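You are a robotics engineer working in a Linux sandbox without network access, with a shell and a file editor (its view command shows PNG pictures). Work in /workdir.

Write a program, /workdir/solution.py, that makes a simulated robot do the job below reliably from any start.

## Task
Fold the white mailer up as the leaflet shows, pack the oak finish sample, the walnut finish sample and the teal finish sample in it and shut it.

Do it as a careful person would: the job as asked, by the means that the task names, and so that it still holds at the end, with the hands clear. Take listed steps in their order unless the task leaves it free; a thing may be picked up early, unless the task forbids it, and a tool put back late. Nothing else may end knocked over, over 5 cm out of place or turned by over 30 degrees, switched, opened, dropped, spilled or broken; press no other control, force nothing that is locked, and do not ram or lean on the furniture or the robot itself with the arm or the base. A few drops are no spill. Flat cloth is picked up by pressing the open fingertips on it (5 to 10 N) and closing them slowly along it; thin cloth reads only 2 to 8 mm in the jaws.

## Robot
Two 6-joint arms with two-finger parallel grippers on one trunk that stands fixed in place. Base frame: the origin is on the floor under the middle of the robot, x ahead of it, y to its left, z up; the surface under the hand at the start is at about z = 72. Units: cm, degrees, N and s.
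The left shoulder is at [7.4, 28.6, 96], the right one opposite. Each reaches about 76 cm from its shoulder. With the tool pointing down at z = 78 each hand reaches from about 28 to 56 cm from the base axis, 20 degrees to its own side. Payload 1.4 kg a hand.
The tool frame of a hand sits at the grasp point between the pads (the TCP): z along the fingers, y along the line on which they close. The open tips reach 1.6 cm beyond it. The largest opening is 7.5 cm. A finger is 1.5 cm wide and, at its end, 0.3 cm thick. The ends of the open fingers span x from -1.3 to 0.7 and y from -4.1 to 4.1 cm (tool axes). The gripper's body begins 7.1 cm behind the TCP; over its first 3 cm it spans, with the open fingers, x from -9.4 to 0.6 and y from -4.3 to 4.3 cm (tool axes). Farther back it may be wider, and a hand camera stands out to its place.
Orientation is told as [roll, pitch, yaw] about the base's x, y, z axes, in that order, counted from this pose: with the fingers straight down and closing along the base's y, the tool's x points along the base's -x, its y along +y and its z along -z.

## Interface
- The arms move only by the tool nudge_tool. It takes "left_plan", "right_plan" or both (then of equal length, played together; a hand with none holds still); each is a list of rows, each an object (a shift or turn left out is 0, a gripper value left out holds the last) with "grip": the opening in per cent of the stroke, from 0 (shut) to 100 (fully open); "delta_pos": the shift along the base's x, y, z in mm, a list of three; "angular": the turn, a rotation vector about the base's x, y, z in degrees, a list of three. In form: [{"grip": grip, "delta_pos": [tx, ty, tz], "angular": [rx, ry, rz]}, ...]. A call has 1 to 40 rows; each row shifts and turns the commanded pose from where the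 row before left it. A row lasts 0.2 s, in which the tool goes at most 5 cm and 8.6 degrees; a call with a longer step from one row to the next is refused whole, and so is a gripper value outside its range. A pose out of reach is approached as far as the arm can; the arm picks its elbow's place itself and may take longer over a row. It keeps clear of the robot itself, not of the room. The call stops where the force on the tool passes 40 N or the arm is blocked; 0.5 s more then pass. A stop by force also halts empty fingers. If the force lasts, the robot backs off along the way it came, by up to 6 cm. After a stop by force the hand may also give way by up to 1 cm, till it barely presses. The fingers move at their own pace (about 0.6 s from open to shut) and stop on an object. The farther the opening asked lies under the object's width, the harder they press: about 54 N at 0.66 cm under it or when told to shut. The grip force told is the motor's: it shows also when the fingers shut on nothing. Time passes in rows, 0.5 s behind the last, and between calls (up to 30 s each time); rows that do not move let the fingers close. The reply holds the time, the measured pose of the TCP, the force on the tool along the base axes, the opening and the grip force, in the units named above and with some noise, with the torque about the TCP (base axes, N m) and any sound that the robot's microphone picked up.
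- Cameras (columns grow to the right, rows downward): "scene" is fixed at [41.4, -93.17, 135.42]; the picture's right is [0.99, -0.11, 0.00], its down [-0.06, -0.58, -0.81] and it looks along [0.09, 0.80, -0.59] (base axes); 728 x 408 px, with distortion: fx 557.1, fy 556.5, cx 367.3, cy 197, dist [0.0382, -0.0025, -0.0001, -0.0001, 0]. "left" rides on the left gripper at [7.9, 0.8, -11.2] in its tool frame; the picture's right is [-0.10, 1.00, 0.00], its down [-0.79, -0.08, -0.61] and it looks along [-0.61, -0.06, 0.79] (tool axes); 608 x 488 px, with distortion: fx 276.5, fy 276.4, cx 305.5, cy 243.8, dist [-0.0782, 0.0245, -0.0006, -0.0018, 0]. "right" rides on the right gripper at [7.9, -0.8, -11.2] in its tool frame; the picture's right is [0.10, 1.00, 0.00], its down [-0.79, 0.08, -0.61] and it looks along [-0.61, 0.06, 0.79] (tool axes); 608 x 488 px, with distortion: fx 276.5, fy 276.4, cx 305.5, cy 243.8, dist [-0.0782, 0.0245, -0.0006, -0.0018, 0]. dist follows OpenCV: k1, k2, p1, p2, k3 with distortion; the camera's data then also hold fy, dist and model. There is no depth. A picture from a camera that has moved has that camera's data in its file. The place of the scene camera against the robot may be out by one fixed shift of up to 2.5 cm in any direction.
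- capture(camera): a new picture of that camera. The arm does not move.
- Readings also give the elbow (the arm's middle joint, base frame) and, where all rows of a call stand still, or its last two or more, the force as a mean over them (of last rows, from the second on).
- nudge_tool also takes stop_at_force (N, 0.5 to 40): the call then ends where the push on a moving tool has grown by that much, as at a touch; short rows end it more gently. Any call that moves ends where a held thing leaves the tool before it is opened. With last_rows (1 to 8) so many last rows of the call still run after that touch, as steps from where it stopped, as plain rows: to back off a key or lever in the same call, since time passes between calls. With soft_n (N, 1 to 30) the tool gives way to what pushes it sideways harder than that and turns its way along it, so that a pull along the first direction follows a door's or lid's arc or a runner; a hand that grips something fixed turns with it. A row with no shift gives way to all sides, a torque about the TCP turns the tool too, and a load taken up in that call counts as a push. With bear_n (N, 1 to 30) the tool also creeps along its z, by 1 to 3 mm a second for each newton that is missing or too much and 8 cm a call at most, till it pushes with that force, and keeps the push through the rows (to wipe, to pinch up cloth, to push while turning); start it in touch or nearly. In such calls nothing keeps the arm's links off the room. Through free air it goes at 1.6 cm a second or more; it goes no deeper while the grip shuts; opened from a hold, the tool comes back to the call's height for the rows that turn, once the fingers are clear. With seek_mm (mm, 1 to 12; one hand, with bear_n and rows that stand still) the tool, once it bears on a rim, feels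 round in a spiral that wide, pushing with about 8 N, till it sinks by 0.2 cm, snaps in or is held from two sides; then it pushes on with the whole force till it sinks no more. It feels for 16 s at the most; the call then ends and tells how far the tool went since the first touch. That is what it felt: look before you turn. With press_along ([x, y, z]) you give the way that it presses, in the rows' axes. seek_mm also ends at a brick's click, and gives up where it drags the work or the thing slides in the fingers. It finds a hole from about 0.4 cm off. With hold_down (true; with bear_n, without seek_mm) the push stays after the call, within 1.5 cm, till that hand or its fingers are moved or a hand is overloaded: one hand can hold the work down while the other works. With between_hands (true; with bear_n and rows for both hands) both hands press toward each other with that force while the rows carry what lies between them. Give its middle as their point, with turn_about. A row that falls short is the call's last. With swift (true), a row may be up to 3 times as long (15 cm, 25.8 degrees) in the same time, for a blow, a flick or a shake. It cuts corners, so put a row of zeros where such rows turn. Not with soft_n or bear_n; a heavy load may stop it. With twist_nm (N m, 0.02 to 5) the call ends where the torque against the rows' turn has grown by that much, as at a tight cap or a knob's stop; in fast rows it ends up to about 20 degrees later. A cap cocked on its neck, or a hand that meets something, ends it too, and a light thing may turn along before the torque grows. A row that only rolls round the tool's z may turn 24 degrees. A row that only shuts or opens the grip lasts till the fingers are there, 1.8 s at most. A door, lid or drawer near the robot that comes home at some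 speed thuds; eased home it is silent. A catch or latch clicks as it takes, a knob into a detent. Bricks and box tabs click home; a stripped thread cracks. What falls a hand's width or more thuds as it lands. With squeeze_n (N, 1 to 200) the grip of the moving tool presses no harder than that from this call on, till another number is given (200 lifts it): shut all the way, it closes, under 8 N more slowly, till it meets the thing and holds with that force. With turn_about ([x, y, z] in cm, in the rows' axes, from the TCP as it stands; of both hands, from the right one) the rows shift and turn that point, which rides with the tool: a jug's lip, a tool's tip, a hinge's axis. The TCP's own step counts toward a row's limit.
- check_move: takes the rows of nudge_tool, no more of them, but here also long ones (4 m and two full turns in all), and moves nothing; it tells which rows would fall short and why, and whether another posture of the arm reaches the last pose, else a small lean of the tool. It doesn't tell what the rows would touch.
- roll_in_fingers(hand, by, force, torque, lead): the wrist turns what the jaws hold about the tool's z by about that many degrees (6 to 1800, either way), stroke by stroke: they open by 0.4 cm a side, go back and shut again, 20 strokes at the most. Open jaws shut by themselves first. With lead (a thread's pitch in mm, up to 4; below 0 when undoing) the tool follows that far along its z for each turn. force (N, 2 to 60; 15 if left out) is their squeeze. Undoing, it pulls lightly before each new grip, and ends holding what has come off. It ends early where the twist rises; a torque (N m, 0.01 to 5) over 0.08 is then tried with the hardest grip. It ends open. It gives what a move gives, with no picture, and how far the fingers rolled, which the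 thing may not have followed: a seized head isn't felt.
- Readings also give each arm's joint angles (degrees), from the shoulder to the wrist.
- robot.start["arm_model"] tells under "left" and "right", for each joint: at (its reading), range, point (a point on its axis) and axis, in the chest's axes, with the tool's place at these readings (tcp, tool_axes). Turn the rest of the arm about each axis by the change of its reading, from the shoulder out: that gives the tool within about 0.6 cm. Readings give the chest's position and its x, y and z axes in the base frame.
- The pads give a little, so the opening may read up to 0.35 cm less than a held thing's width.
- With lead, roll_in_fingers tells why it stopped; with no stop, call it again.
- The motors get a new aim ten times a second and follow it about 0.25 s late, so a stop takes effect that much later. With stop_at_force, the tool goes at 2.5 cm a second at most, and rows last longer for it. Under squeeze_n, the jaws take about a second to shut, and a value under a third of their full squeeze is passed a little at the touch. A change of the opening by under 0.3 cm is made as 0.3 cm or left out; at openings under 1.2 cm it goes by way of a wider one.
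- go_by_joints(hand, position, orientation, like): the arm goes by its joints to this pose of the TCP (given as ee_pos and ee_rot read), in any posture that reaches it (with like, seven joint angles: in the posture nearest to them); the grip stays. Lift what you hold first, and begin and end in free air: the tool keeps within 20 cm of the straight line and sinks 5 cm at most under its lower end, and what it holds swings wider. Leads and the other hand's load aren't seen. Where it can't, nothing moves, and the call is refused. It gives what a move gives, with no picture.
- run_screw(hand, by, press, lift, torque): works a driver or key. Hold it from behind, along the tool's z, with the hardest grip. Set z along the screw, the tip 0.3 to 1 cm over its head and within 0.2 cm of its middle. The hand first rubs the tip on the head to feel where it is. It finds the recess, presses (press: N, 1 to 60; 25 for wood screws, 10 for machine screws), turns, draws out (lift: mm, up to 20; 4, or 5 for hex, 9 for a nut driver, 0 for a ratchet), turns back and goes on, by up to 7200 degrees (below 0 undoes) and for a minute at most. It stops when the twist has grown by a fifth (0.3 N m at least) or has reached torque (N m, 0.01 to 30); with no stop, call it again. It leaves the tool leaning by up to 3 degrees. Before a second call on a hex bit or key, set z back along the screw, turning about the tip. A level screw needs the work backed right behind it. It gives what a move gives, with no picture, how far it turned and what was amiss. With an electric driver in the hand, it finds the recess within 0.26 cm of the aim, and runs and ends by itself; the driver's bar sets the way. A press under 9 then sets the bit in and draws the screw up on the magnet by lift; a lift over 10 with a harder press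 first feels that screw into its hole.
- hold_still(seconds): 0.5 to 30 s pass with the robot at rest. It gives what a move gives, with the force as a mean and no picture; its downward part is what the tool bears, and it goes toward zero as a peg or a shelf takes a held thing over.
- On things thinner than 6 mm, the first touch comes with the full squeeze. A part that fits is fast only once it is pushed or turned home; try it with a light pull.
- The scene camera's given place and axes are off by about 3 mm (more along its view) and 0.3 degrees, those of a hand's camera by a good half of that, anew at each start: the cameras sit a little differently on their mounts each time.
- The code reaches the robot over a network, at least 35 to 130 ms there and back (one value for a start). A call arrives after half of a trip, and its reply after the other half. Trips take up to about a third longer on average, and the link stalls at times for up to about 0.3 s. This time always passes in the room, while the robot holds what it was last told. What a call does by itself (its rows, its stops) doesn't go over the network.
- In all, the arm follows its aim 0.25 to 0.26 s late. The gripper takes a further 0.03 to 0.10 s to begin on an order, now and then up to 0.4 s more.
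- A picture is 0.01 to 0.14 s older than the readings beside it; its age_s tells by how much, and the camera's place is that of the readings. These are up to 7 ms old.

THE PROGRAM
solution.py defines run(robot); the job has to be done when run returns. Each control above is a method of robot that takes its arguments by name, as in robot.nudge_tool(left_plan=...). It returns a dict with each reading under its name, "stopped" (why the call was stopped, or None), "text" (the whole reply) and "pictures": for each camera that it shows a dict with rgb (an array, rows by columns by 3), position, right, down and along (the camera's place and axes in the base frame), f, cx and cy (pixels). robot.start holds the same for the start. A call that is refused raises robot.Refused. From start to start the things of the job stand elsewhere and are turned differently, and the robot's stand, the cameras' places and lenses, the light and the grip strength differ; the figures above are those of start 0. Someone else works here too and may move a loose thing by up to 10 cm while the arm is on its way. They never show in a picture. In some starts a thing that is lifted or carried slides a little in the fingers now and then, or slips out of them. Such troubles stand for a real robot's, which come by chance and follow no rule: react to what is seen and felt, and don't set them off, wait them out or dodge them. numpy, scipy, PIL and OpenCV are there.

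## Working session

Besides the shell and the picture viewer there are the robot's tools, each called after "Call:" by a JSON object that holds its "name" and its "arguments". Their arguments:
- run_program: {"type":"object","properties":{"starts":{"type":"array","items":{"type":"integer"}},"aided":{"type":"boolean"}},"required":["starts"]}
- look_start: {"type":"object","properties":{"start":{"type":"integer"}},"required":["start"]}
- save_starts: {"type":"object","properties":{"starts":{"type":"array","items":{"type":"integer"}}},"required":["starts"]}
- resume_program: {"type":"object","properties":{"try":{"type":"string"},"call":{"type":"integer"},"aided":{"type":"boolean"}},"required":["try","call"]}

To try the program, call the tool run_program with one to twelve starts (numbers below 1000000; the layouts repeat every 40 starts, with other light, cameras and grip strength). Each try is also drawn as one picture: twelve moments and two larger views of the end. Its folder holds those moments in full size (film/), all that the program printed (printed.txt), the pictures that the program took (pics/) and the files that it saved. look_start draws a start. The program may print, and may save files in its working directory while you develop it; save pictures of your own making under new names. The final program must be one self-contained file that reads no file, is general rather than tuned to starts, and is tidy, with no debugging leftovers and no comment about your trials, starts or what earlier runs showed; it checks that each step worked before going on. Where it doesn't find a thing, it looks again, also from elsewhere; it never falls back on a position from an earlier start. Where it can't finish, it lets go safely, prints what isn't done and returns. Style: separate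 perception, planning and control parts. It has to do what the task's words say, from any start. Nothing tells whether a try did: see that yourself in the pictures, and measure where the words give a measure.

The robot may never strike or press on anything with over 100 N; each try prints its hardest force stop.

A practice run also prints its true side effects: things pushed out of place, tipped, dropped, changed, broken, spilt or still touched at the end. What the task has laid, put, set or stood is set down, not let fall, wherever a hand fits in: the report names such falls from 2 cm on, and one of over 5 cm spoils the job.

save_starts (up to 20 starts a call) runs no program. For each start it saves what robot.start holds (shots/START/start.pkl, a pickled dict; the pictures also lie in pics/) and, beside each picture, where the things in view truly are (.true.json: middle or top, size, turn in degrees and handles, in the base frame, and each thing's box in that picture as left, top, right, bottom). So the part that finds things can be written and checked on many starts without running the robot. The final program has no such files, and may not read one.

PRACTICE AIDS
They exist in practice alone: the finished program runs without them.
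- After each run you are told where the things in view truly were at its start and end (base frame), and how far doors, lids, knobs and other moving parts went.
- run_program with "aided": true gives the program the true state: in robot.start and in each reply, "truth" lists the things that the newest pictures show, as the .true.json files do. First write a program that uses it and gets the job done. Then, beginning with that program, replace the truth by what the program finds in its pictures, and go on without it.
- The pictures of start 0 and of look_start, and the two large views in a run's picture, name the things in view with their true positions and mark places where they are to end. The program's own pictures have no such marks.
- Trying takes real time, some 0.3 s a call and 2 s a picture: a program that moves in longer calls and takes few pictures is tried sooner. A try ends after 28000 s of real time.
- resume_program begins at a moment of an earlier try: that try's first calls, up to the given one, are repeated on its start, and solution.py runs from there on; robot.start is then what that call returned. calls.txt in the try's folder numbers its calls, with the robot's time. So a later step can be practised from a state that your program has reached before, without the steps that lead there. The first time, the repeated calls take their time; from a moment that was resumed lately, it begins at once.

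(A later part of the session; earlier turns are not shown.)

```bash
cd /workdir && sed -n 1,400p src/f_job.py
```

```text
Stage = namedtuple("Stage", "text steps done")


class Job:
    """The steps of the job. Each ends by looking whether it worked, and may be begun anew."""

    def __init__(self, robot):
        self.tracker = Tracker(robot.start)
        self.hands = Hands(robot, self.tracker)
        self.eyes = Eyes(robot, self.tracker, self.hands)
        self.samples = {}
        self.board = []
        self.packed = []
        self.locked = set()
        self.holder = None
        self.origin = None
        self.site = None

    # ---- looking

    def see(self, s, viewpoints=(), frame=None, **options):
        """Looks at the mailer from where the hand is or from each viewpoint, till it is found."""
        for viewpoint in viewpoints or [None]:
            if viewpoint:
                self.hands.move({s: viewpoint}, wait=1, frame=frame)
                self.hands.settle(s)
            fit = self.eyes.look(s, **options)
            if fit:
                return fit
        raise Trouble("the mailer was not found")

    def folded(self, angles, shift=0.4, turn=2):
        """Notes what the last moves should have done."""
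        self.tracker.expect(self.tracker.place, shift, turn)
        self.tracker.angles.update(angles)

    def require(self, name, least, most=180):
        if not least <= self.tracker.angles[name] <= most:
            raise Trouble(f"the {name} stands at {self.tracker.angles[name]:.0f} degrees")

    def withdraw(self):
        """Lets go of everything and takes both hands up and clear."""
        hands = self.hands
        with suppress(Trouble):
            self.put_back()
        for s in sorted(NAME, key=lambda s: s == self.holder):
            with suppress(Trouble):
                if hands.tip(s)[2] < 15 or hands.opening(s) < 3:
                    self.let_go(s)
            for _ in range(3):
                with suppress(Trouble):
                    x, y, z = hands.tip(s)
                    behind = x > -3 and self.tracker.angles["back wall"] > 20 and abs(y) < 18
                    under_tuck = self.tracker.angles["lid"] > 20 and x < -5
                    aside = s * max((15 if under_tuck else 10) - s * y, 0) * Y
                    here = hands.stance(s)
                    raised = here.shifted(max((27 if behind else 17) - z, 0) * Z)
                    hands.move({s: [here.shifted(aside) if under_tuck else raised,
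                                    raised.shifted(min(-5 - x, 0) * X + aside)]})
                    hands.unwind(s, overview(s))
                    hands.settle(s)
                    break

    def recover(self):
        """Finds out anew where the mailer is and how it is folded."""
        self.withdraw()
        loose, others = doubts(self.tracker.angles, self.locked)
        self.folded({}, 1, 4)
        found = [s for s in NAME if self.eyes.look(s, loose, others, shift=15, turn=60)]
        if not found:
            self.see(LEFT, [overview(LEFT).shifted((-3, y, 8)) for y in (0, 12)], loose=loose, others=others, shift=25, turn=180)

    def survey(self):
        """Finds the blank and the samples; the varied views also tell the arms' errors."""
        hands, tracker = self.hands, self.tracker
        tracker.expect(np.r_[apply(hands.tool(LEFT, WORLD), (-13, 8, 0))[:2], 0], 3, 10)
        try:
            self.see(LEFT, shift=26, turn=180)
        except Trouble:
            self.see(LEFT, [tip_at(vec(30, y, 102), tilted(), 7.5) for y in (12, 28, 42)], WORLD, shift=30, turn=180)
        middle = on_table(np.r_[np.clip(tracker.place[:2], (38, 5), (45, 20)), 0])
        for x, y, z, yaw, to_x, to_y in ((-8, 10, 20, 0, 0, 8), (-6, 13, 14, 10, 0, 42),
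                                         (-2, 14, 19, -65, 0, 15), (-9, 11, 21, -10, -15, 0)):
            hands.move({s: tip_at(vec(x, s * y, z), tilted(s * yaw, to_x, s * to_y), 7.5) for s in NAME},
                       wait=1, frame=middle)
            for s in NAME:
                hands.settle(s)
                self.eyes.look(s)
        self.find_samples(SAMPLES)
        self.board = list(self.samples.values())

    def find_samples(self, names):
        """Looks over the table's right part till these samples are found."""
        plane, missing = pose(p=(42, -18, TABLE + BOARD + SAMPLE[2])), set(names)
        for x, y, yaw in ((33, -20, 0), (33, -10, 0), (33, -30, 0), (27, -22, 0), (40, -28, 40), (38, -14, -25)):
            self.hands.move({RIGHT: tip_at(vec(x, y, 95), tilted(yaw), 7.5)}, wait=1, frame=WORLD)
            self.hands.settle(RIGHT)
            for name, place in self.eyes.samples(RIGHT, plane, 32).items():
                self.samples[name] = place + (*plane[:2, 3], 0)
                missing.discard(name)
            if not missing:
                return
        raise Trouble(f"the {' and the '.join(sorted(missing))} sample was not found")

    # ---- the flat blank

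    def turn_blank(self):
        """Slides the blank so that its front wall faces the right arm and its lid the left."""
        if self.tracker.angles["back wall"] > 30:
            return
        slack = 0
        for tolerance in (7, 7, 7, 7, 8, 10, 12, 12):
            place = self.tracker.place
            end = plan_stroke(place, vec(41, 11, 80), self.board)
            if abs(wrap(place[2] - 80)) < tolerance and np.linalg.norm(end[:2] - place[:2]) < 2.2:
                return
            end[2] += np.clip(end[2] - place[2], -slack, slack)
            self.stroke(place, end)
            slack = min(0.4 * abs(wrap(end[2] - self.tracker.place[2])), 7)
        raise Trouble("the blank does not follow the fingers")

    def stroke(self, start, end):
        """Drags the blank with a fingertip of each hand."""
        hands, load = self.hands, 9
        offset = np.clip(vec(41, 14) - start[:2], -4, 4) * (abs(end[2] - start[2]) < 1)
        spots = {s: [np.r_[place[:2] + offset, TABLE + CARD]
                     + rot(Z, place[2] - (start[2] + end[2]) / 2) @ Y * s * (10.5 - 0.4 * np.linalg.norm(offset))
                     for place in np.linspace(start, end, 9)] for s in NAME}
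        paths = {s: [tip_at(spot, tilted(0, 0, s * 12)) for spot in spots[s]] for s in NAME}
        pulls = {s: [load * (0.4 * unit(way) - Z) for way in np.gradient(spots[s], axis=0) + 1e-6] for s in NAME}
        hands.move({s: [paths[s][0].shifted(z * Z) for z in (8, 1.5)] for s in NAME}, frame=WORLD)
        hands.move({s: [paths[s][0], paths[s][0].pressing(-load * Z)] for s in NAME}, step=0.8, frame=WORLD)
        hands.move({s: [target.pressing(pull) for target, pull in zip(paths[s], pulls[s])] for s in NAME},
                   step=2, wait=1, frame=WORLD)
        for _ in range(3):
            lags = {s: (spots[s][-1] - hands.tip(s, WORLD)) * (1, 1, 0) for s in NAME}
            if max(map(np.linalg.norm, lags.values())) < 0.5:
                break
            hands.move({s: hands.target[s].shifted(0.5 * lags[s]).pressing(hands.target[s].force + lags[s].clip(-1.5, 1.5) * 1.6)
                        for s in NAME}, step=1, wait=1, frame=WORLD)
        hands.move({s: [paths[s][-1].pressing(-load * Z), paths[s][-1].shifted(1.5 * Z)] for s in NAME},
                   step=2.5, frame=WORLD)
        self.tracker.expect(end, 1.5, 5)
        self.see_blank()

    def see_blank(self):
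        middle = on_table(np.r_[np.clip(self.tracker.place[:2], (36, 5), (45, 20)), 0])
        self.hands.move({s: overview(s) for s in NAME}, wait=1, frame=middle)
        if not [s for s in NAME if self.eyes.look(s)]:
            self.see(LEFT, [overview(LEFT).shifted((-3, y, 8)) for y in (0, 12)], middle, shift=25, turn=180)

    # ---- front and back wall

    def stand_back_wall(self):
        """The back wall is held down while the rest of the blank is turned over it; tipped
        back, the blank is left with its back wall standing and its front wall raised a little."""
        hands, arc = self.hands, Arc(vec(5.65, -3.5, 0.15), -X, Z)
        if self.tracker.angles["back wall"] > 30:
            return

        def left(point, lean):
            return tip_at(point, leaning(lean, ramp(lean, (15, 50), (-4, 5)), -90))

        def right(point, lean):
            return tip_at(point, leaning(lean, 170, 90))

        def under(a, deeper=0):
            point = arc.point(a, ramp(a, (5, 30, 80, 120), (16.3, 15.7, 11.6, 10.3)) - deeper, 0.4)
            return right(np.maximum(point, (-99, -99, 0.9)), ramp(a, (5, 60, 100, 140), (42, 50, 45, 40)))

        def inside(a):
            point = arc.point(a, ramp(a, (0, 50, 90), (4.65, 11, 13)), -0.15) * (1, 0, 1)
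            return left(point, ramp(a, (0, 40, 90), (22, 25, 50)))

        hold = left(vec(10.3, 0, 0.45), 55)
        hands.move({LEFT: hold.shifted(8 * Z), RIGHT: right(vec(-14, -3.5, 12), 10)})
        hands.press(LEFT, hold, 12)
        self.lift_edge(right(vec(-14, -3.5, 14), 10))
        hands.move({RIGHT: [right(vec(-15, -3.5, 3), 35), right(vec(-13.5, -3.5, 0.7), 42),
                            right(vec(-10.7, -3.5, 0.9), 42)]}, step=2.5)
        hands.move({RIGHT: [under(a) for a in range(8, 80, 7)]}, step=2.5)
        hands.swing(RIGHT, arc, 76, 134, under, (3, 5), 12, step=2.5)
        hands.dwell(6)
        hands.move({RIGHT: [under(a) for a in range(124, 66, -7)]}, step=2.5)
        hands.move({LEFT: [hold, left(vec(10.5, 0, 4), 55), inside(90)]}, step=2)
        angles = range(75, 0, -7)
        hands.move({LEFT: [inside(a) for a in angles], RIGHT: [under(max(a - 9, 0), 1.2) for a in angles]}, step=1.5)
        hold = left(vec(1, 0, 0.35), 22)
        hands.move({LEFT: [hold, hold.pressing(-18 * Z)]}, step=0.7)
        self.holder = LEFT
        self.tracker.expect(self.tracker.place + 0.7 * hands.frame[:3, 0], 0.6, 2)
        self.folded({"base": 0, "back wall": 62, "front wall": 12})

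    def lift_edge(self, viewpoint):
        """Pushes a pad against the blank's front edge and takes the edge up by friction, till it stays up."""
        hands, place, length, top = self.hands, self.tracker.place, 17.78, 42
        hold = hands.aimed(LEFT)
        for force, load, lean, y in ((7.5, 4, 9, -3.5), (8.5, 3, 13, -2.5), (6.5, 5, 7, -4.5), (9, 4, 11, -3),
                                     (7.5, 2, 15, -4), (8, 5, 9, -3.5), (6, 3, 11, -2.5), (None,) * 4):
            if self.tracker.angles["base"] > 6:
                return
            if force is None or np.linalg.norm(self.tracker.place[:2] - place[:2]) > 2:
                raise Trouble("the blank's edge does not come up")
            arc = Arc(vec(5.65, y, 0), -X, Z)

            def pad(a, radius=length):
                return tip_at(arc.point(a, radius), tilted(-103, -lean, 5), 7.5, -X)

            beside = pad(0, length + 0.9)
            hands.move({RIGHT: [beside.shifted(4 * Z), beside.shifted(1.3 * Z)]})
            hands.move({RIGHT: beside.shifted(-0.5 * Z)}, step=0.7)
            hands.move({RIGHT: pad(0).pressing(force * X - load * Z), LEFT: hold.pressing(hold.force - 0.2 * force * X)},
                       step=1)
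            hands.move({RIGHT: [pad(a).pressing(arc.normal(a) - force * arc.along(a)) for a in np.arange(6.4, top + 1, 4.5)]},
                       step=1.5)
            hands.move({RIGHT: pad(top).pressing(3 * arc.along(top)), LEFT: hold}, step=1.5)
            self.folded({}, 0.3, 1.5)
            self.see(RIGHT, [viewpoint.opened(7.5)], loose={"base": 7}, others=[{"base": 12}])

    def fold_front_wall(self):
        hands, arc, low = self.hands, front_wall_arc(-3.5), leaning(42, 170, 90)

        def push(a):
            attitude = leaning(ramp(a, (30, 60, 110, 140), (42, 30, 32, 38)), 170, 90)
            return tip_at(arc.point(a, ramp(a, (30, 140), (5, 4.7)), 0.4), attitude)

        if self.tracker.angles["front wall"] >= 74:
            return
        if self.holder:
            self.eyes.look(RIGHT, {"back wall": 5, "front wall": 4})
        else:
            hold = tip_at(vec(1, 0, 0.35), leaning(22, -4, -90))
            hands.move({LEFT: [tip_at(vec(-6, 6, 17), tilted(-70, 0, 10)), hold.shifted((-3, 0, 11))],
                        RIGHT: tip_at(vec(-17, -5, 12), tilted(-60, -15, 0))})
            hands.move({LEFT: [hold.shifted((-1.5, 0, 5)), hold.shifted(1.5 * Z)]})
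            hands.move({LEFT: [hold, hold.pressing(-18 * Z)]}, step=0.7)
            self.holder = LEFT
            hands.move({RIGHT: [tip_at(vec(x, -3.5, z), low) for x, z in ((-15, 3), (-13.5, 0.3), (-11.5, 0.3))]}, step=2.5)
        hands.move({RIGHT: tip_at(vec(-10.2, -3.5, 0.8), low).pressing(X)}, step=1.5)
        peak = hands.swing(RIGHT, arc, 20, 148, push, (5.5, 8.5), 16)
        hands.dwell(15)
        hands.move({RIGHT: [push(a) for a in range(140, 69, -10)]
                    + [tip_at(vec(-11, -3.5, 6), leaning(35, 170, 90)), self.front_view()]}, step=2.5, wait=1)
        self.folded({"front wall": 0.6 * min(peak, 138)})
        self.see(RIGHT, loose={"back wall": 8, "front wall": 7}, others=[{"back wall": 0, "front wall": 0}])
        self.require("front wall", 74)

    @staticmethod
    def front_view():
        return tip_at(vec(-15, -2, 17), tilted(-20, -10, 0), 7.5)

    def fold_back_wall(self):
        """A side wall only locks if the back wall stands all but square by itself."""
        for dwell in (15, 25):
            if self.holder or self.tracker.angles["back wall"] < 86.5:
                self.crease_back_wall(dwell)
        self.require("back wall", 83)

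    def crease_back_wall(self, dwell):
        """The right hand stops the mailer at the foot of its front wall while the left bears on the back wall."""
        hands, arc = self.hands, back_wall_arc(0)

        def push(a):
            return tip_at(arc.point(a, ramp(a, (60, 100), (6.8, 5.8)), 0.4), leaning(ramp(a, (60, 140), (55, 25)), 5, -90))

        stop = tip_at(vec(-6.2, 0, 0.7), leaning(58, 170, 90))
        hands.move({RIGHT: [self.front_view(), stop.shifted((-5, 0, 4)), stop.shifted((-2.3, 0, 0.3))]})
        hands.move({RIGHT: stop}, step=1.5)
        if self.holder:
            hold = hands.aimed(LEFT).pressing(0)
            hands.move({LEFT: [hold, hold.shifted((1, 0, 3)), hold.shifted((3, 0, 12))]}, step=2.5)
            self.holder = None
        if hands.tip(LEFT)[0] < 9:
            hands.move({LEFT: [tip_at(vec(-2, 6, 26), tilted(-70, 5, 20))] * int(hands.tip(LEFT)[0] < 0)
                        + [tip_at(vec(6, 0, 26), tilted(-80, 15, 22)), tip_at(vec(21, 0, 25), tilted(-80, 25, 25)),
                           tip_at(vec(20, 0, 14), tilted(-82, 42, 15))]}, step=4.5)
        hands.move({LEFT: tip_at(vec(14, 0, 7.5), leaning(55, 5, -90))}, step=4.5)
        hands.swing(LEFT, arc, self.tracker.angles["back wall"] - 5, 140, push, (3, 6), 16)
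        for force in (8, 14, 18, 22):
            angle = arc.polar(hands.tip(LEFT), 0.3)[0]
            hands.move({LEFT: push(angle + 1).pressing(force * unit(vec(-0.35, 0, -1)))}, step=0.7, wait=2)
        hands.dwell(dwell)
        hands.move({LEFT: [push(a) for a in range(140, 75, -10)] + [tip_at(vec(13, 0, 8), leaning(45, 5, -90))]},
                   step=2.5)
        hands.move({RIGHT: [stop.shifted((-3, 0, 1.3)), self.front_view()]}, step=2.5, wait=1)
        self.folded({"back wall": 89, "left back ear": -18, "right back ear": -18}, 0.8, 3)
        self.see(RIGHT, loose={"back wall": 6, "front wall": 3, "lid": 2, "left back ear": 7, "right back ear": 7})

    # ---- holding and carrying

    def hold_front_wall(self):
        """The left hand takes the front wall, turns the mailer to face the robot and holds it down."""
        hands, lean = self.hands, self.tracker.angles["front wall"] - 90
        hands.move({RIGHT: tip_at(vec(32, -24, 94), tilted(), 7.5)}, frame=WORLD)
        over_lid = [tip_at(vec(16, 0, 26), tilted(-80, 20, 25)), tip_at(vec(-2, 0, 26), tilted(-85, 0, 25))]
        hands.move({LEFT: over_lid * int(hands.tip(LEFT)[0] > 5) + [tip_at(vec(-7, 8, 17), tilted(-90, -6, 22), 5)]})
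        upright = tip_at(vec(-5.65, 5, 3.7), tilted(-90, 0, 25))
        grip = upright.moved(about(front_wall_arc(5).centre, rot(Y, lean)))
        hands.move({LEFT: [grip.drawn_back(5).opened(5), grip.opened(5)]}, step=2.5)
        hands.move({LEFT: grip}, wait=3, squeeze_n=25)
        self.holder = LEFT
        points = np.vstack([footprint(self.tracker.angles), block((-2, 2), [-26.5], [0])])
        site = best_site(vec(39.5, 11), lambda xy: room(points, [(*xy, h) for h in (0, 15, 30)], self.board))
        self.carry(LEFT, upright, np.r_[site, 0])
        hands.move({LEFT: upright.moved(about(front_wall_arc(5).centre, rot(Y, -1))).pressing(-12 * Z)}, step=1)
        self.folded({"front wall": 89}, 1, 4)
        self.see(RIGHT, [overview(RIGHT)], loose={"back wall": 6, "front wall": 3, "lid": 2})
        self.require_place(site)

    def stands_at(self, site):
        x, y, heading = self.tracker.place
        return np.linalg.norm(site - (x, y)) < 3 and abs(wrap(heading)) < 10

    def require_place(self, site):
        if not self.stands_at(site):
            raise Trouble("the mailer has slipped in the fingers")

    def straddle(self, s, grip):
        """Brings the open jaws down on both sides of a side wall."""
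        astride, height = grip.opened(3.5), apply(grip.pose, TIP)[2]
        self.hands.move({s: [astride.drawn_back(2).shifted((-3, s * 4, 13 - height)),
                             astride.drawn_back(2).shifted((9 - height) * Z), astride]}, step=2.5)

    def hold_side_wall(self, s, grip):
        """Takes a locked side wall from above and holds the mailer down by it."""
        hands = self.hands
        self.straddle(s, grip)
        hands.move({s: grip}, wait=4, squeeze_n=30)
        hands.move({s: grip.pressing(-10 * Z)}, step=1, turn=3, wait=1)
        self.holder = s
        self.folded({})
        self.see(-s, [overview(-s)], loose={"lid": 2})
        if hands.opening(s) < 0.5:
            raise Trouble(f"the fingers have missed the {NAME[s]} wall")

    def carry(self, s, grip, end):
        """Slides the mailer to another place by a wall that the hand holds."""
        start = self.tracker.place
        places = [start + (end - start) * vec(min(1, 1.5 * t), min(1, 1.5 * t), t) for t in np.linspace(0, 1, 13)]
        self.hands.move({s: [grip.pressing(-1.5 * Z).moved(on_table(place)) for place in places]},
                        step=1.5, turn=5, wait=2, frame=WORLD)
        self.tracker.expect(end, 0.5, 2)

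    def let_go(self, s):
        """Takes the load off a hand that holds a wall, opens it and lifts it off."""
        hands = self.hands
        here = hands.stance(s)
        wide = here.opened(np.clip(hands.opening(s) + 2, 3, 7.5))
        hands.move({s: here}, step=1, turn=3, wait=1)
        hands.move({s: wide}, wait=2, squeeze_n=200)
        hands.move({s: wide.drawn_back(5).shifted(1.5 * Z)}, step=2.5)
        if self.holder == s:
            self.holder = None

    # ---- side walls

    def fold_ear(self, s, end, beyond):
        """Swings an ear in beyond square; `end` is 1 for the back wall's, -1 for the front wall's."""
        hands, back = self.hands, end > 0
        name = f"{NAME[s]} {'back' if back else 'front'} ear"
        wall = self.tracker.angles["back wall" if back else "front wall"]
        arc = Arc(vec(end * (5.65 + 2.8 * cos_sin(wall)[0]), s * 9.49, 2.8), s * Y, -end * X)
        offset = 0.25 if back else 0.7

        def push(a, behind=offset):
            if back:
                attitude = leaning(57, s * ramp(a, (-35, 0, 45, 90, 140), (68, 85, 92, 112, 132)), -s * 90)
                return tip_at(arc.point(a, ramp(a, (70, 150), (3.6, 4.5)), behind), attitude)
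            return tip_at(arc.point(a, 4, behind), tilted(-s * 75, -10, s * 37))

        angle = self.tracker.angles[name]
        start = push(angle, ramp(angle, (-30, 0), (2.7, 2.2)))
        hands.move({s: [start.shifted((-2, s * 6, 6)), start.shifted(4.5 * arc.along(min(angle, 0)) + 1.5 * Z), start]})
        hands.swing(s, arc, angle, beyond, push, (1.2, 3), 25, behind=offset)
        hands.dwell(4)
        hands.move({s: [tip_at(arc.point(a, 4, 0.9), push(max(a, 90)).pose[:3, :3]) for a in (125, 100, 75, 60)]
                    + [tip_at(vec(0, s * 18, 9), push(90).pose[:3, :3])]}, step=2.5)
        self.folded({name: 0.58 * beyond})

    def fold_ears(self, s):
        """An ear that rests short of square jams the side wall."""
        ears = {1: f"{NAME[s]} back ear", -1: f"{NAME[s]} front ear"}

        def due():
            return [end for end, ear in ears.items() if self.tracker.angles[ear] < 79]

        for beyond in (154, 159, 164):
            for end in due():
                self.fold_ear(s, end, beyond)
            self.see(s, [overview(s)], loose={"back wall": 2 if self.locked else 8, ears[1]: 10, ears[-1]: 10,
                                              "front wall": 2, "lid": 2, f"{NAME[s]} wing": 3})
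            if not due():
                return
        raise Trouble(f"the {ears[due()[0]]} does not stay folded")

    def square_walls(self):
        """The first side wall only locks while the front and the back wall both stand all but square."""
        hands, goal = self.hands, SQUARE
        for _ in range(3):
            front = about(front_wall_arc(5).centre, rot(Y, SQUARE - self.tracker.angles["front wall"]))
```

```bash
cd /workdir && sed -n 400,800p src/f_job.py; cat src/g_run.py
```

```text
            front = about(front_wall_arc(5).centre, rot(Y, SQUARE - self.tracker.angles["front wall"]))
            hands.move({LEFT: hands.aimed(LEFT).moved(front)}, step=0.5, turn=2)
            self.clear_wing(RIGHT)
            self.nudge_back_wall(goal)
            self.folded({"front wall": SQUARE, "back wall": SQUARE})
            self.see(RIGHT, [overview(RIGHT)], loose={"back wall": 5, "front wall": 2, "lid": 1, "right wing": 2})
            short = SQUARE - self.tracker.angles["back wall"]
            if abs(short) < 2.2:
                return
            goal += np.clip(short, -4, 4)

    def nudge_back_wall(self, goal):
        """Pushes the back wall upright by the top of the lid; the crease's friction keeps it there."""
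        hands, arc, corner = self.hands, back_wall_arc(-6.8), vec(0.65, 0, 1.6)

        def push(a):
            return spot_at(corner, arc.point(a, 20.5, 0.15), leaning(55, -84, 90))

        start = push(min(self.tracker.angles["back wall"], goal) - 6)
        hands.move({RIGHT: [tip_at(vec(3, -18, 20), leaning(48, -95, 90)), start.shifted(-7 * Y), start]})
        hands.move({RIGHT: push(goal - 2.5)}, step=1, wait=1)
        short = goal - arc.polar(apply(hands.tool(RIGHT), corner), 0.15)[0]
        hands.move({RIGHT: push(goal - 2.5 + short)}, step=0.3, wait=1)
        hands.move({RIGHT: [push(goal - 5), push(goal - 5).shifted(-7 * Y), tip_at(vec(0, -18, 20), tilted(0, 0, -35))]},
                   step=2.5)

    def roll_side_wall(self, s):
        """Raises the side flap, rolls it over the ears and pinches it down inside."""
        hands, out = self.hands, s * Y
        arc, crown = Arc(vec(0, s * 9.83, 0.15), out, Z), Arc(vec(0, s * 9.5, 6.65), Z, -out)
        held = hands.aimed(-s)
        tilt, load = (12, 2) if self.locked else (15, -1)
        raised = held.moved(about(-9.83 * out, rot(X, s * tilt))).pressing(-load * Z)
        low = tilted(0, 0, s * 42)

        def under(a):
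            attitude = tilted(0, -ramp(a, (30, 90), (0, 26)), s * ramp(a, (8, 50, 90), (42, 48, 30)))
            return tip_at(arc.point(a, ramp(a, (8, 60), (11.2, 10.8)), 0.4), attitude)

        hands.move({s: [tip_at(vec(0, s * 26, 9), tilted(0, 0, s * 38)), tip_at(vec(0, s * 25.5, 3), low)]})
        hands.move({-s: [held.pressing(-2 * Z), raised], s: tip_at(vec(0, s * 25.5, 0.8), low)}, step=1.5, turn=3, wait=1)
        hands.move({s: tip_at(vec(0, s * 21, 0.8), low)}, step=2)
        hands.move({-s: [held.pressing(-2 * Z), held]}, step=1.2, turn=3, wait=1)
        hands.move({s: [under(a) for a in range(10, 91, 10)]}, step=2.5)
        for a, opening, force in ((20, 3, 2), (45, 5, 3), (70, 6.5, 3), (95, 6.5, 3)):
            target = tip_at(crown.point(a, 4.3, 0.4), tilted(0, -32, s * ramp(a, (0, 80), (30, 0))), opening, -out)
            hands.move({s: target.pressing(force * crown.normal(a))}, step=1.5)
        for y, z, opening, force in ((5.6, 5, 5.5, 3), (6.3, 3.6, 4.3, 3), (6.7, 2.2, 3.7, 4), (6.9, 1.1, 3.5, 4)):
            target = tip_at(vec(0.3, s * y, z), tilted(0, -33, 0), opening, -out)
            hands.move({s: target.pressing(1.5 * out - force * Z)}, step=1)
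        self.folded({f"{NAME[s]} {name}": angle for name, angle in (
            ("outer wall", 90), ("wall top", 80), ("inner wall", 99), ("front ear", 90), ("back ear", 90))})
        self.pinch_wall(s, tip_at(vec(0.3, s * 9.4, 1.3), tilted(0, -33, 0)))

    def pinch_wall(self, s, pinch):
        """A hard pinch drives the inner wall's tabs over their slots; eased, it lets them drop in."""
        hands = self.hands
        for _ in range(5):
            hands.move({s: pinch}, step=1, wait=4, squeeze_n=200)
            if hands.opening(s) < 1.1:
                break
            hands.move({s: pinch.opened(hands.opening(s) + 1)}, wait=1)
        hands.move({s: pinch}, wait=4, squeeze_n=4)
        hands.move({s: [pinch.opened(1.5)] * 3 + [palm(s, 1.5, 8.3)]}, step=1, turn=4, wait=1)

    def press_home(self, s):
        """Presses on the side wall's top till its tabs have clicked into the base."""
        hands = self.hands
        for forces in ((8, 16), (12, 22), (12, 22)):
            for force in forces:
                hands.move({s: palm(s, 0).pressing(-force * Z)}, step=0.7, turn=3, wait=3, squeeze_n=4)
            hands.move({s: palm(s, 0).pressing(-4 * Z)}, step=1, turn=3, wait=1)
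            if hands.clicks >= 2:
                self.locked.add(s)
                self.folded({"front wall": 90, "back wall": 90})
                return
            pinch = tip_at(vec(0.3, s * 9.4, 1.3), tilted(0, -33, 0))
            hands.move({s: [palm(s, 2.4, 8.3), pinch.opened(2.4)]}, step=1, turn=4, wait=1)
            self.pinch_wall(s, pinch)
        raise Trouble(f"the {NAME[s]} wall does not click home")

    def clear_wing(self, s):
        """Pushes a wing that leans forward out of the side flap's way."""
        angles, poke = self.tracker.angles, tip_at(vec(2.5, s * 13, 12.3), leaning(42, s * 125, -s * 90))
        if angles[f"{NAME[s]} wing"] + angles["back wall"] + angles["lid"] > 91:
            self.hands.move({s: [poke.shifted((-3, s * 3, 2)), poke]})
            self.hands.move({s: poke.shifted(3.2 * X).pressing(1.5 * X)}, step=1.5, wait=1)
            self.hands.move({s: [poke, poke.shifted((-2, s * 6, 0))]}, step=2)
            self.folded({"back wall": 89 if self.locked else 80})

    def lock_wall(self, s):
        """Rolls a side wall over and locks it. The right hand is left holding the mailer by its right wall."""
        hands = self.hands
        if self.tracker.angles[f"{NAME[s]} outer wall"] < 80:
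            hands.clicks = 0
            self.roll_side_wall(s)
        else:
            self.straddle(s, palm(s, 0, 8.3))
        self.press_home(s)
        if s == RIGHT:
            grip = hands.stance(s).opened(0)
            hands.move({s: grip}, step=1, turn=3, wait=3, squeeze_n=30)
            hands.move({s: grip.pressing(-12 * Z)}, step=0.8, turn=3, wait=1)
        self.let_go(LEFT)
        self.holder = RIGHT
        self.see(LEFT, [overview(LEFT)], loose={"lid": 2, "left wing": 3})

    def move_to_middle(self):
        """The right hand takes the mailer to where both arms reach it well, and holds it there."""
        hands = self.hands
        if not self.holder:
            self.hold_side_wall(RIGHT, palm(RIGHT, 0, 7.6))
        grip = hands.aimed(RIGHT).pressing(0)
        low = np.vstack([footprint(self.tracker.angles), block((-6, 6), [-12], [0])])
        edges, grips = outline(self.tracker.angles), [self.grips(name) for name in SAMPLES if name not in self.packed]

        def room_at(xy):
            points = apply(on_table((*xy, 0)), edges)
            return min([room(low, [(*xy, 0)], self.board)]
                       + [hand_room(best_grip(ways, points), points) - 0.9 for ways in grips if ways])

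        self.site = site = best_site(vec(41.5, 7), room_at)
        if not self.stands_at(site):
            self.carry(RIGHT, grip, np.r_[site, 0])
            hands.move({RIGHT: grip.pressing(-12 * Z)}, step=0.8, turn=3, wait=1)
            self.folded({}, 1, 3)
            self.see(LEFT, [overview(LEFT)], loose={"lid": 2, "left wing": 3})
            self.require_place(site)

    def keep_in_place(self):
        """Takes the open mailer back to its place if it has been moved."""
        if not self.stands_at(self.site) and self.tracker.angles["right wing"] < 30:
            self.move_to_middle()
            self.ready_to_pack()

    # ---- lid flaps

    def fold_wing(self, s):
        wing = f"{NAME[s]} wing"
        for _ in range(3):
            if self.tracker.angles[wing] < 82:
                self.swing_wing(s)
                self.folded({wing: 90})
                self.see(s, [overview(s)], loose={"lid": 3, wing: 10})
        self.require(wing, 82)

    def swing_wing(self, s):
        hands, arc = self.hands, Arc(vec(5.3, s * 8.75, 12.4), s * Y, -X)

        def push(a, behind=0.5):
            point = arc.point(a, ramp(a, (0, 25, 110, 150), (4, 4.7, 4.6, 4.2)), behind)
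            return tip_at(point, level_hand(s, ramp(a, (0, 45, 90, 170), (15, 35, 30, 60))))

        angle = self.tracker.angles[f"{NAME[s]} wing"]
        start = push(angle, 2.7)
        hands.move({s: [start.shifted((-6, s * 7.5, 1)), start.shifted((0, s * 4.5, 0)), start]})
        hands.swing(s, arc, angle, 172, push, (2.3, 4), 22, behind=0.5, step=1.2)
        hands.dwell(8)
        hands.move({s: [push(a, 1) for a in (155, 125, 100, 75)] + [push(70).shifted((-2, s * 5, 2))]}, step=2.5)

    def hold_for_shutting(self):
        self.hold_side_wall(LEFT, tip_at(vec(-1.7, 9.4, 5.2), tilted(0, -54, 0)))

    def fold_tuck(self):
        """The flap's spring is what keeps the lid shut, so it is creased no more than it has to be."""
        for attempt in range(3):
            if self.tracker.angles["tuck"] < 52:
                self.swing_tuck(105 + 8 * attempt)
                self.folded({"tuck": 63})
                self.see(RIGHT, [[tip_at(vec(-5, -14, 19), tilted(20, -15, -35), 4), overview(RIGHT)]],
                         loose={"lid": 3, "tuck": 10})
        self.require("tuck", 52)

    def swing_tuck(self, peak):
        """The jaws turn the tuck flap square; the upper finger then pushes it on."""
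        hands, arc = self.hands, Arc(vec(5.65, -3.5, 17.65), Z, -X)

        def fork(a):
            c, s = cos_sin(ramp(a, (0, 50), (56, 42)))
            z = s * Y - c * arc.along(a)
            x = -c * Y - s * arc.along(a)
            return np.c_[x, np.cross(z, x), z]

        def grip(a, opening=0):
            return tip_at(arc.point(a, 3.9), fork(a), opening)

        def push(a, opening=2.4):
            return tip_at(arc.point(a, 4.1, 0.15) + 0.6 * X, fork(78), opening, Z)

        start = self.tracker.angles["tuck"]
        hands.move({RIGHT: [tip_at(vec(0, -18, 22), fork(10), 4), grip(start, 4).drawn_back(7), grip(start, 4)]}, step=2.5)
        hands.move({RIGHT: grip(start)}, wait=4, squeeze_n=20)
        hands.move({RIGHT: [grip(a) for a in np.linspace(start, 80, 9)]}, turn=5, wait=2)
        hands.move({RIGHT: [push(82, 0.8).pressing(3 * arc.normal(82)), push(84).pressing(5 * arc.normal(84))]},
                   step=0.6, wait=1, squeeze_n=200)
        angle, force = 82, 5.5
        for _ in range(12):
            goal = min(angle + 12, peak)
            hands.move({RIGHT: push(goal).pressing(force * arc.normal((angle + goal) / 2))}, step=0.8, wait=1)
            finger = apply(hands.tool(RIGHT), apply(inverse(push(goal).pose), push(goal).point))
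            reached, radius = arc.polar(finger - 0.6 * X)
            if reached >= peak - 3 or (force >= 11 or reached > peak - 10) and reached < angle + 2:
                break
            angle, force = reached, np.clip(force + 2 * np.radians(goal - reached) * radius, 0, 11)
        hands.move({RIGHT: [push(a) for a in (95, 80, 65)] + [push(65).drawn_back(6)]}, step=1.5)

    # ---- samples

    def grips(self, name, height=BOARD):
        return sample_grips(self.tracker.arms[RIGHT], self.tracker.error(RIGHT), self.samples[name], height)

    def grip(self, name, height=BOARD):
        return best_grip(self.grips(name, height), apply(self.hands.frame, outline(self.tracker.angles)))

    def packing_order(self):
        """A sample that has to be drawn nearer waits till those in its way are gone."""
        with suppress(Trouble, KeyError):
            return sorted(SAMPLES, key=lambda name: np.linalg.norm(self.grip(name).draw).round())
        return SAMPLES

    def pack(self, name):
        hands = self.hands
        hands.move({LEFT: overview(LEFT)})
        for height in (BOARD, 0, BOARD, 0):
            if self.pick(name, height):
                break
        else:
            raise Trouble(f"the {name} sample could not be picked up")
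        level = CARD + len(self.packed) * SAMPLE[2]
        down = tip_at(vec(0.6, -1, level + 0.65), tilted(0, -35, 0))
        over = down.shifted((8.9 - level) * Z - 0.8 * X)
        hands.move({RIGHT: BESIDE})
        self.folded({}, 0.2, 1)
        self.see(LEFT, loose={"lid": 2})
        for paths in ({LEFT: PACKING_VIEW}, {RIGHT: over}, {RIGHT: down.shifted(1.2 * Z)}):
            if hands.opening(RIGHT) < 4:
                raise Trouble(f"the {name} sample slipped out of the fingers")
            hands.move(paths)
        hands.move({RIGHT: down.pressing(-2 * Z)}, step=0.7, wait=1)
        hands.move({RIGHT: down.opened(6.8)}, wait=3)
        self.origin = None
        hands.move({RIGHT: [over.opened(6.8), BESIDE.opened(7.5)]})
        if not self.in_mailer(name):
            raise Trouble(f"the {name} sample is not seen in the mailer")

    def in_mailer(self, name):
        """Looks whether a sample lies on top of those already packed."""
        self.hands.move({LEFT: PACKING_VIEW}, wait=1)
        top = vec(0.6, -1, CARD + (len(self.packed) + 1) * SAMPLE[2])
        if self.eyes.sample_at(LEFT, self.hands.frame @ pose(p=top)) == name:
            self.packed.append(name)
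        return name in self.packed

    def close_in(self, name, height):
        """Looks at a sample from close by, and draws it nearer if need be. Returns the frame of the grip."""
        hands = self.hands
        for _ in range(6):
            x, y, _ = self.samples[name]
            grip = self.grip(name, height)
            hands.move({RIGHT: tip_at(vec(-2.5, 0, 10), tilted(0, -25, 0), 7.5)}, wait=1,
                       frame=pose(p=grip.draw * -0.5) @ grip.site)
            hands.settle(RIGHT)
            place = self.eyes.samples(RIGHT, pose(p=(x, y, TABLE + height + SAMPLE[2])), 16).get(name)
            if place is None:
                self.find_samples([name])
                continue
            self.samples[name] = place + (x, y, 0)
            seen = self.grip(name, height)
            if seen.draw.any():
                self.draw_nearer(name, seen.draw, height)
            elif abs(seen.site - grip.site)[:2].max() < 2.5 and seen.site[:3, 0] @ grip.site[:3, 0] > 0.9:
                return seen.site
        raise Trouble(f"the {name} sample could not be brought within reach")

    def draw_nearer(self, name, shift, height):
        """Reaches over a sample with both fingertips and slides it toward the shoulder."""
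        hands, distance = self.hands, np.linalg.norm(shift)
        site = on_table((*self.samples[name][:2], np.degrees(np.arctan2(-shift[1], -shift[0]))))

        def tips(x, z):
            return tip_at(vec(x, 0, height + z), tilted(0, -32, 0), 5)

        hands.move({RIGHT: [tips(2, 9), tips(5, 3.5)]}, frame=site)
        hands.move({RIGHT: [tips(5, 0.9), tips(3.7 - distance, 0.8)]}, step=1, wait=1, frame=site)
        hands.move({RIGHT: [tips(5 - distance, 1), tips(4 - distance, 8)]}, step=2.5, frame=site)
        self.samples[name] = self.samples[name] + shift

    def pick(self, name, height):
        """Takes a sample that lies `height` over the table by its long sides."""
        hands, site, shut = self.hands, self.close_in(name, height), SAMPLE_GRIP.opened(0)
        hands.move({RIGHT: SAMPLE_GRIP.shifted(2.5 * Z)}, frame=site)
        hands.move({RIGHT: SAMPLE_GRIP}, step=0.6, wait=1, frame=site)
        hands.move({RIGHT: shut}, wait=4, frame=site, squeeze_n=40)
        self.origin = hands.target[RIGHT]
        hands.move({RIGHT: shut.shifted(3.5 * Z)}, step=1.5, wait=1, frame=site)
        if abs(hands.opening(RIGHT) - SAMPLE[1]) < 0.6:
            return True
        if hands.opening(RIGHT) > 1:
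            hands.move({RIGHT: [shut] + [SAMPLE_GRIP] * 4}, step=1, frame=site)
        hands.move({RIGHT: SAMPLE_GRIP.shifted(6 * Z)}, frame=site)
        return False

    def put_back(self):
        """Sets a sample that is still in the jaws down where it was taken from."""
        hands, origin, self.origin = self.hands, self.origin, None
        if origin and abs(hands.opening(RIGHT) - SAMPLE[1]) < 0.6:
            here = hands.stance(RIGHT, WORLD)
            raised = here.shifted(max(TABLE + 9.5 - hands.tip(RIGHT, WORLD)[2], 0) * Z)
            hands.move({RIGHT: [raised, origin.shifted(7 * Z), origin.shifted(1.5 * Z)]}, frame=WORLD)
            hands.move({RIGHT: origin}, step=0.6, wait=1, frame=WORLD)
            hands.move({RIGHT: [origin.opened(7.4)] * 4 + [origin.opened(7.4).shifted(6 * Z)]}, frame=WORLD)

    def ready_to_pack(self):
        self.let_go(RIGHT)
        self.hands.move({RIGHT: BESIDE.shifted(2.5 * Z).opened(7.5)})

    # ---- shutting

    def shut_lid(self):
        hands = self.hands
        if self.holder:
            self.let_go(LEFT)
        hands.move({LEFT: tip_at(vec(-7, 13, 17), tilted(-30, -20, 15), 6), RIGHT: overview(RIGHT)}, wait=1)
        self.folded({}, 0.3, 1.5)
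        self.see(RIGHT, loose={"lid": 3, "tuck": 3})
        lid, tuck = (self.tracker.angles[name] for name in ("lid", "tuck"))
        above = astride(lid, tuck) if lid < 62 else on_lid(lid, 0)
        hands.move({LEFT: [above.shifted((-6, 8, 4)), above.shifted(3.5 * Z)], RIGHT: overview(RIGHT).shifted((-2, -10, 0))})
        hands.move({LEFT: above.shifted(1.2 * Z)}, step=1.5)
        if lid < 62:
            self.pinch_fold(lid, tuck)
            lid = self.tuck_in(lid)
        hands.move({LEFT: [on_lid(a, 3.5) for a in np.linspace(lid, 90, 5)]}, step=1, wait=1)
        for force in (8, 14):
            hands.move({LEFT: on_lid(90, force)}, step=0.7, wait=2)
        hands.dwell(15)
        hands.move({LEFT: [on_lid(90, 0), on_lid(90, 0).shifted(8 * Z)]}, step=2)
        hands.move({s: overview(s) for s in NAME}, wait=1)
        self.folded({"lid": 90, "tuck": 90}, 1, 4)
        self.see(RIGHT, loose={"lid": 3}, others=AJAR)
        self.require("lid", 85)

    def pinch_fold(self, lid, rest):
        """One fingertip bends the tuck flap back while the other closes in on the lid."""
        hands, force = self.hands, 4.5

        def bending(fold, push):
            target = astride(lid, fold)
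            return target.pressing(push * unit(LID.centre - target.point))

        hands.move({LEFT: [bending(*stage) for stage in np.linspace((rest, 1.5), (TUCKED, force), 7)]}, step=0.8, wait=1)
        for _ in range(2):
            lag = (hands.tip(LEFT) - apply(hands.aimed(LEFT).pose, TIP)) @ unit(hands.aimed(LEFT).point - LID.centre)
            force = np.clip(force + 2.5 * lag, 2, 9)
            hands.move({LEFT: bending(TUCKED, force)}, step=0.8, wait=1)

    def tuck_in(self, start):
        """Takes the pinched fold down till the flap is behind the front wall, and lets the flap
        go while the lid is still held. Returns the lid's angle."""
        self.hands.move({LEFT: [astride(a, TUCKED).pressing(ramp(a, (0, 60), (1.8, 1)) * LID.normal(a)
                                                            - ramp(a, (30, 55), (5, 2.5)) * LID.along(a))
                                for a in np.linspace(start, 66, 12)[1:]]}, step=1.5, wait=1)
        self.hands.move({LEFT: [on_lid(68, 3, 20, 4.9), on_lid(70, 3)]}, step=1, turn=6)
        self.folded({"lid": 70, "tuck": 100})
        return 70

    def stages(self):
        """What is to be done, by which steps, and how to tell that it is done after all.
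        Each stage can begin anew with both hands free."""
        def least(*names):
            return min(self.tracker.angles[name] for name in names)

        yield Stage("find the mailer and the samples", [self.survey], lambda: False)
        yield Stage("fold the front and the back wall",
                    [self.turn_blank, self.stand_back_wall, self.fold_front_wall, self.fold_back_wall],
                    lambda: least("front wall", "back wall") >= 74)
        yield Stage("lock the right wall", [self.hold_front_wall, partial(self.fold_ears, RIGHT), self.square_walls,
                                            partial(self.lock_wall, RIGHT)], lambda: RIGHT in self.locked)
        yield Stage("lock the left wall", [self.move_to_middle, partial(self.fold_ears, LEFT),
                                           partial(self.clear_wing, LEFT), partial(self.lock_wall, LEFT)],
                    lambda: LEFT in self.locked)
        yield Stage("fold the left wing", [self.move_to_middle, partial(self.fold_wing, LEFT), self.ready_to_pack],
                    lambda: least("left wing") >= 82)
        for name in self.packing_order():
            yield Stage(f"pack the {name} sample", [self.keep_in_place, partial(self.pack, name)],
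                        partial(self.in_mailer, name))
        yield Stage("fold the right wing and the tuck flap",
                    [self.keep_in_place, self.hold_for_shutting, partial(self.fold_wing, RIGHT), self.fold_tuck],
                    lambda: least("right wing") >= 82 and least("tuck") >= 52)
        yield Stage("shut the lid", [self.shut_lid], lambda: least("lid") >= 85)


def attempt(job, stage):
    """Works at a stage till it is done; returns what stood in the way if it can't be."""
    for setbacks in range(ATTEMPTS):
        try:
            if setbacks:
                job.recover()
            if not (setbacks and stage.done()):
                for step in stage.steps:
                    step()
            return None
        except Trouble as error:
            trouble = error
    return trouble


def run(robot):
    job = Job(robot)
    stages = job.stages()
    for stage in stages:
        trouble = attempt(job, stage)
        if trouble:
            job.withdraw()
            print(f"Stopped, as {trouble}. Not done: {', '.join(left.text for left in (stage, *stages))}.")
            return
    print("The mailer is folded, packed and shut.")
```

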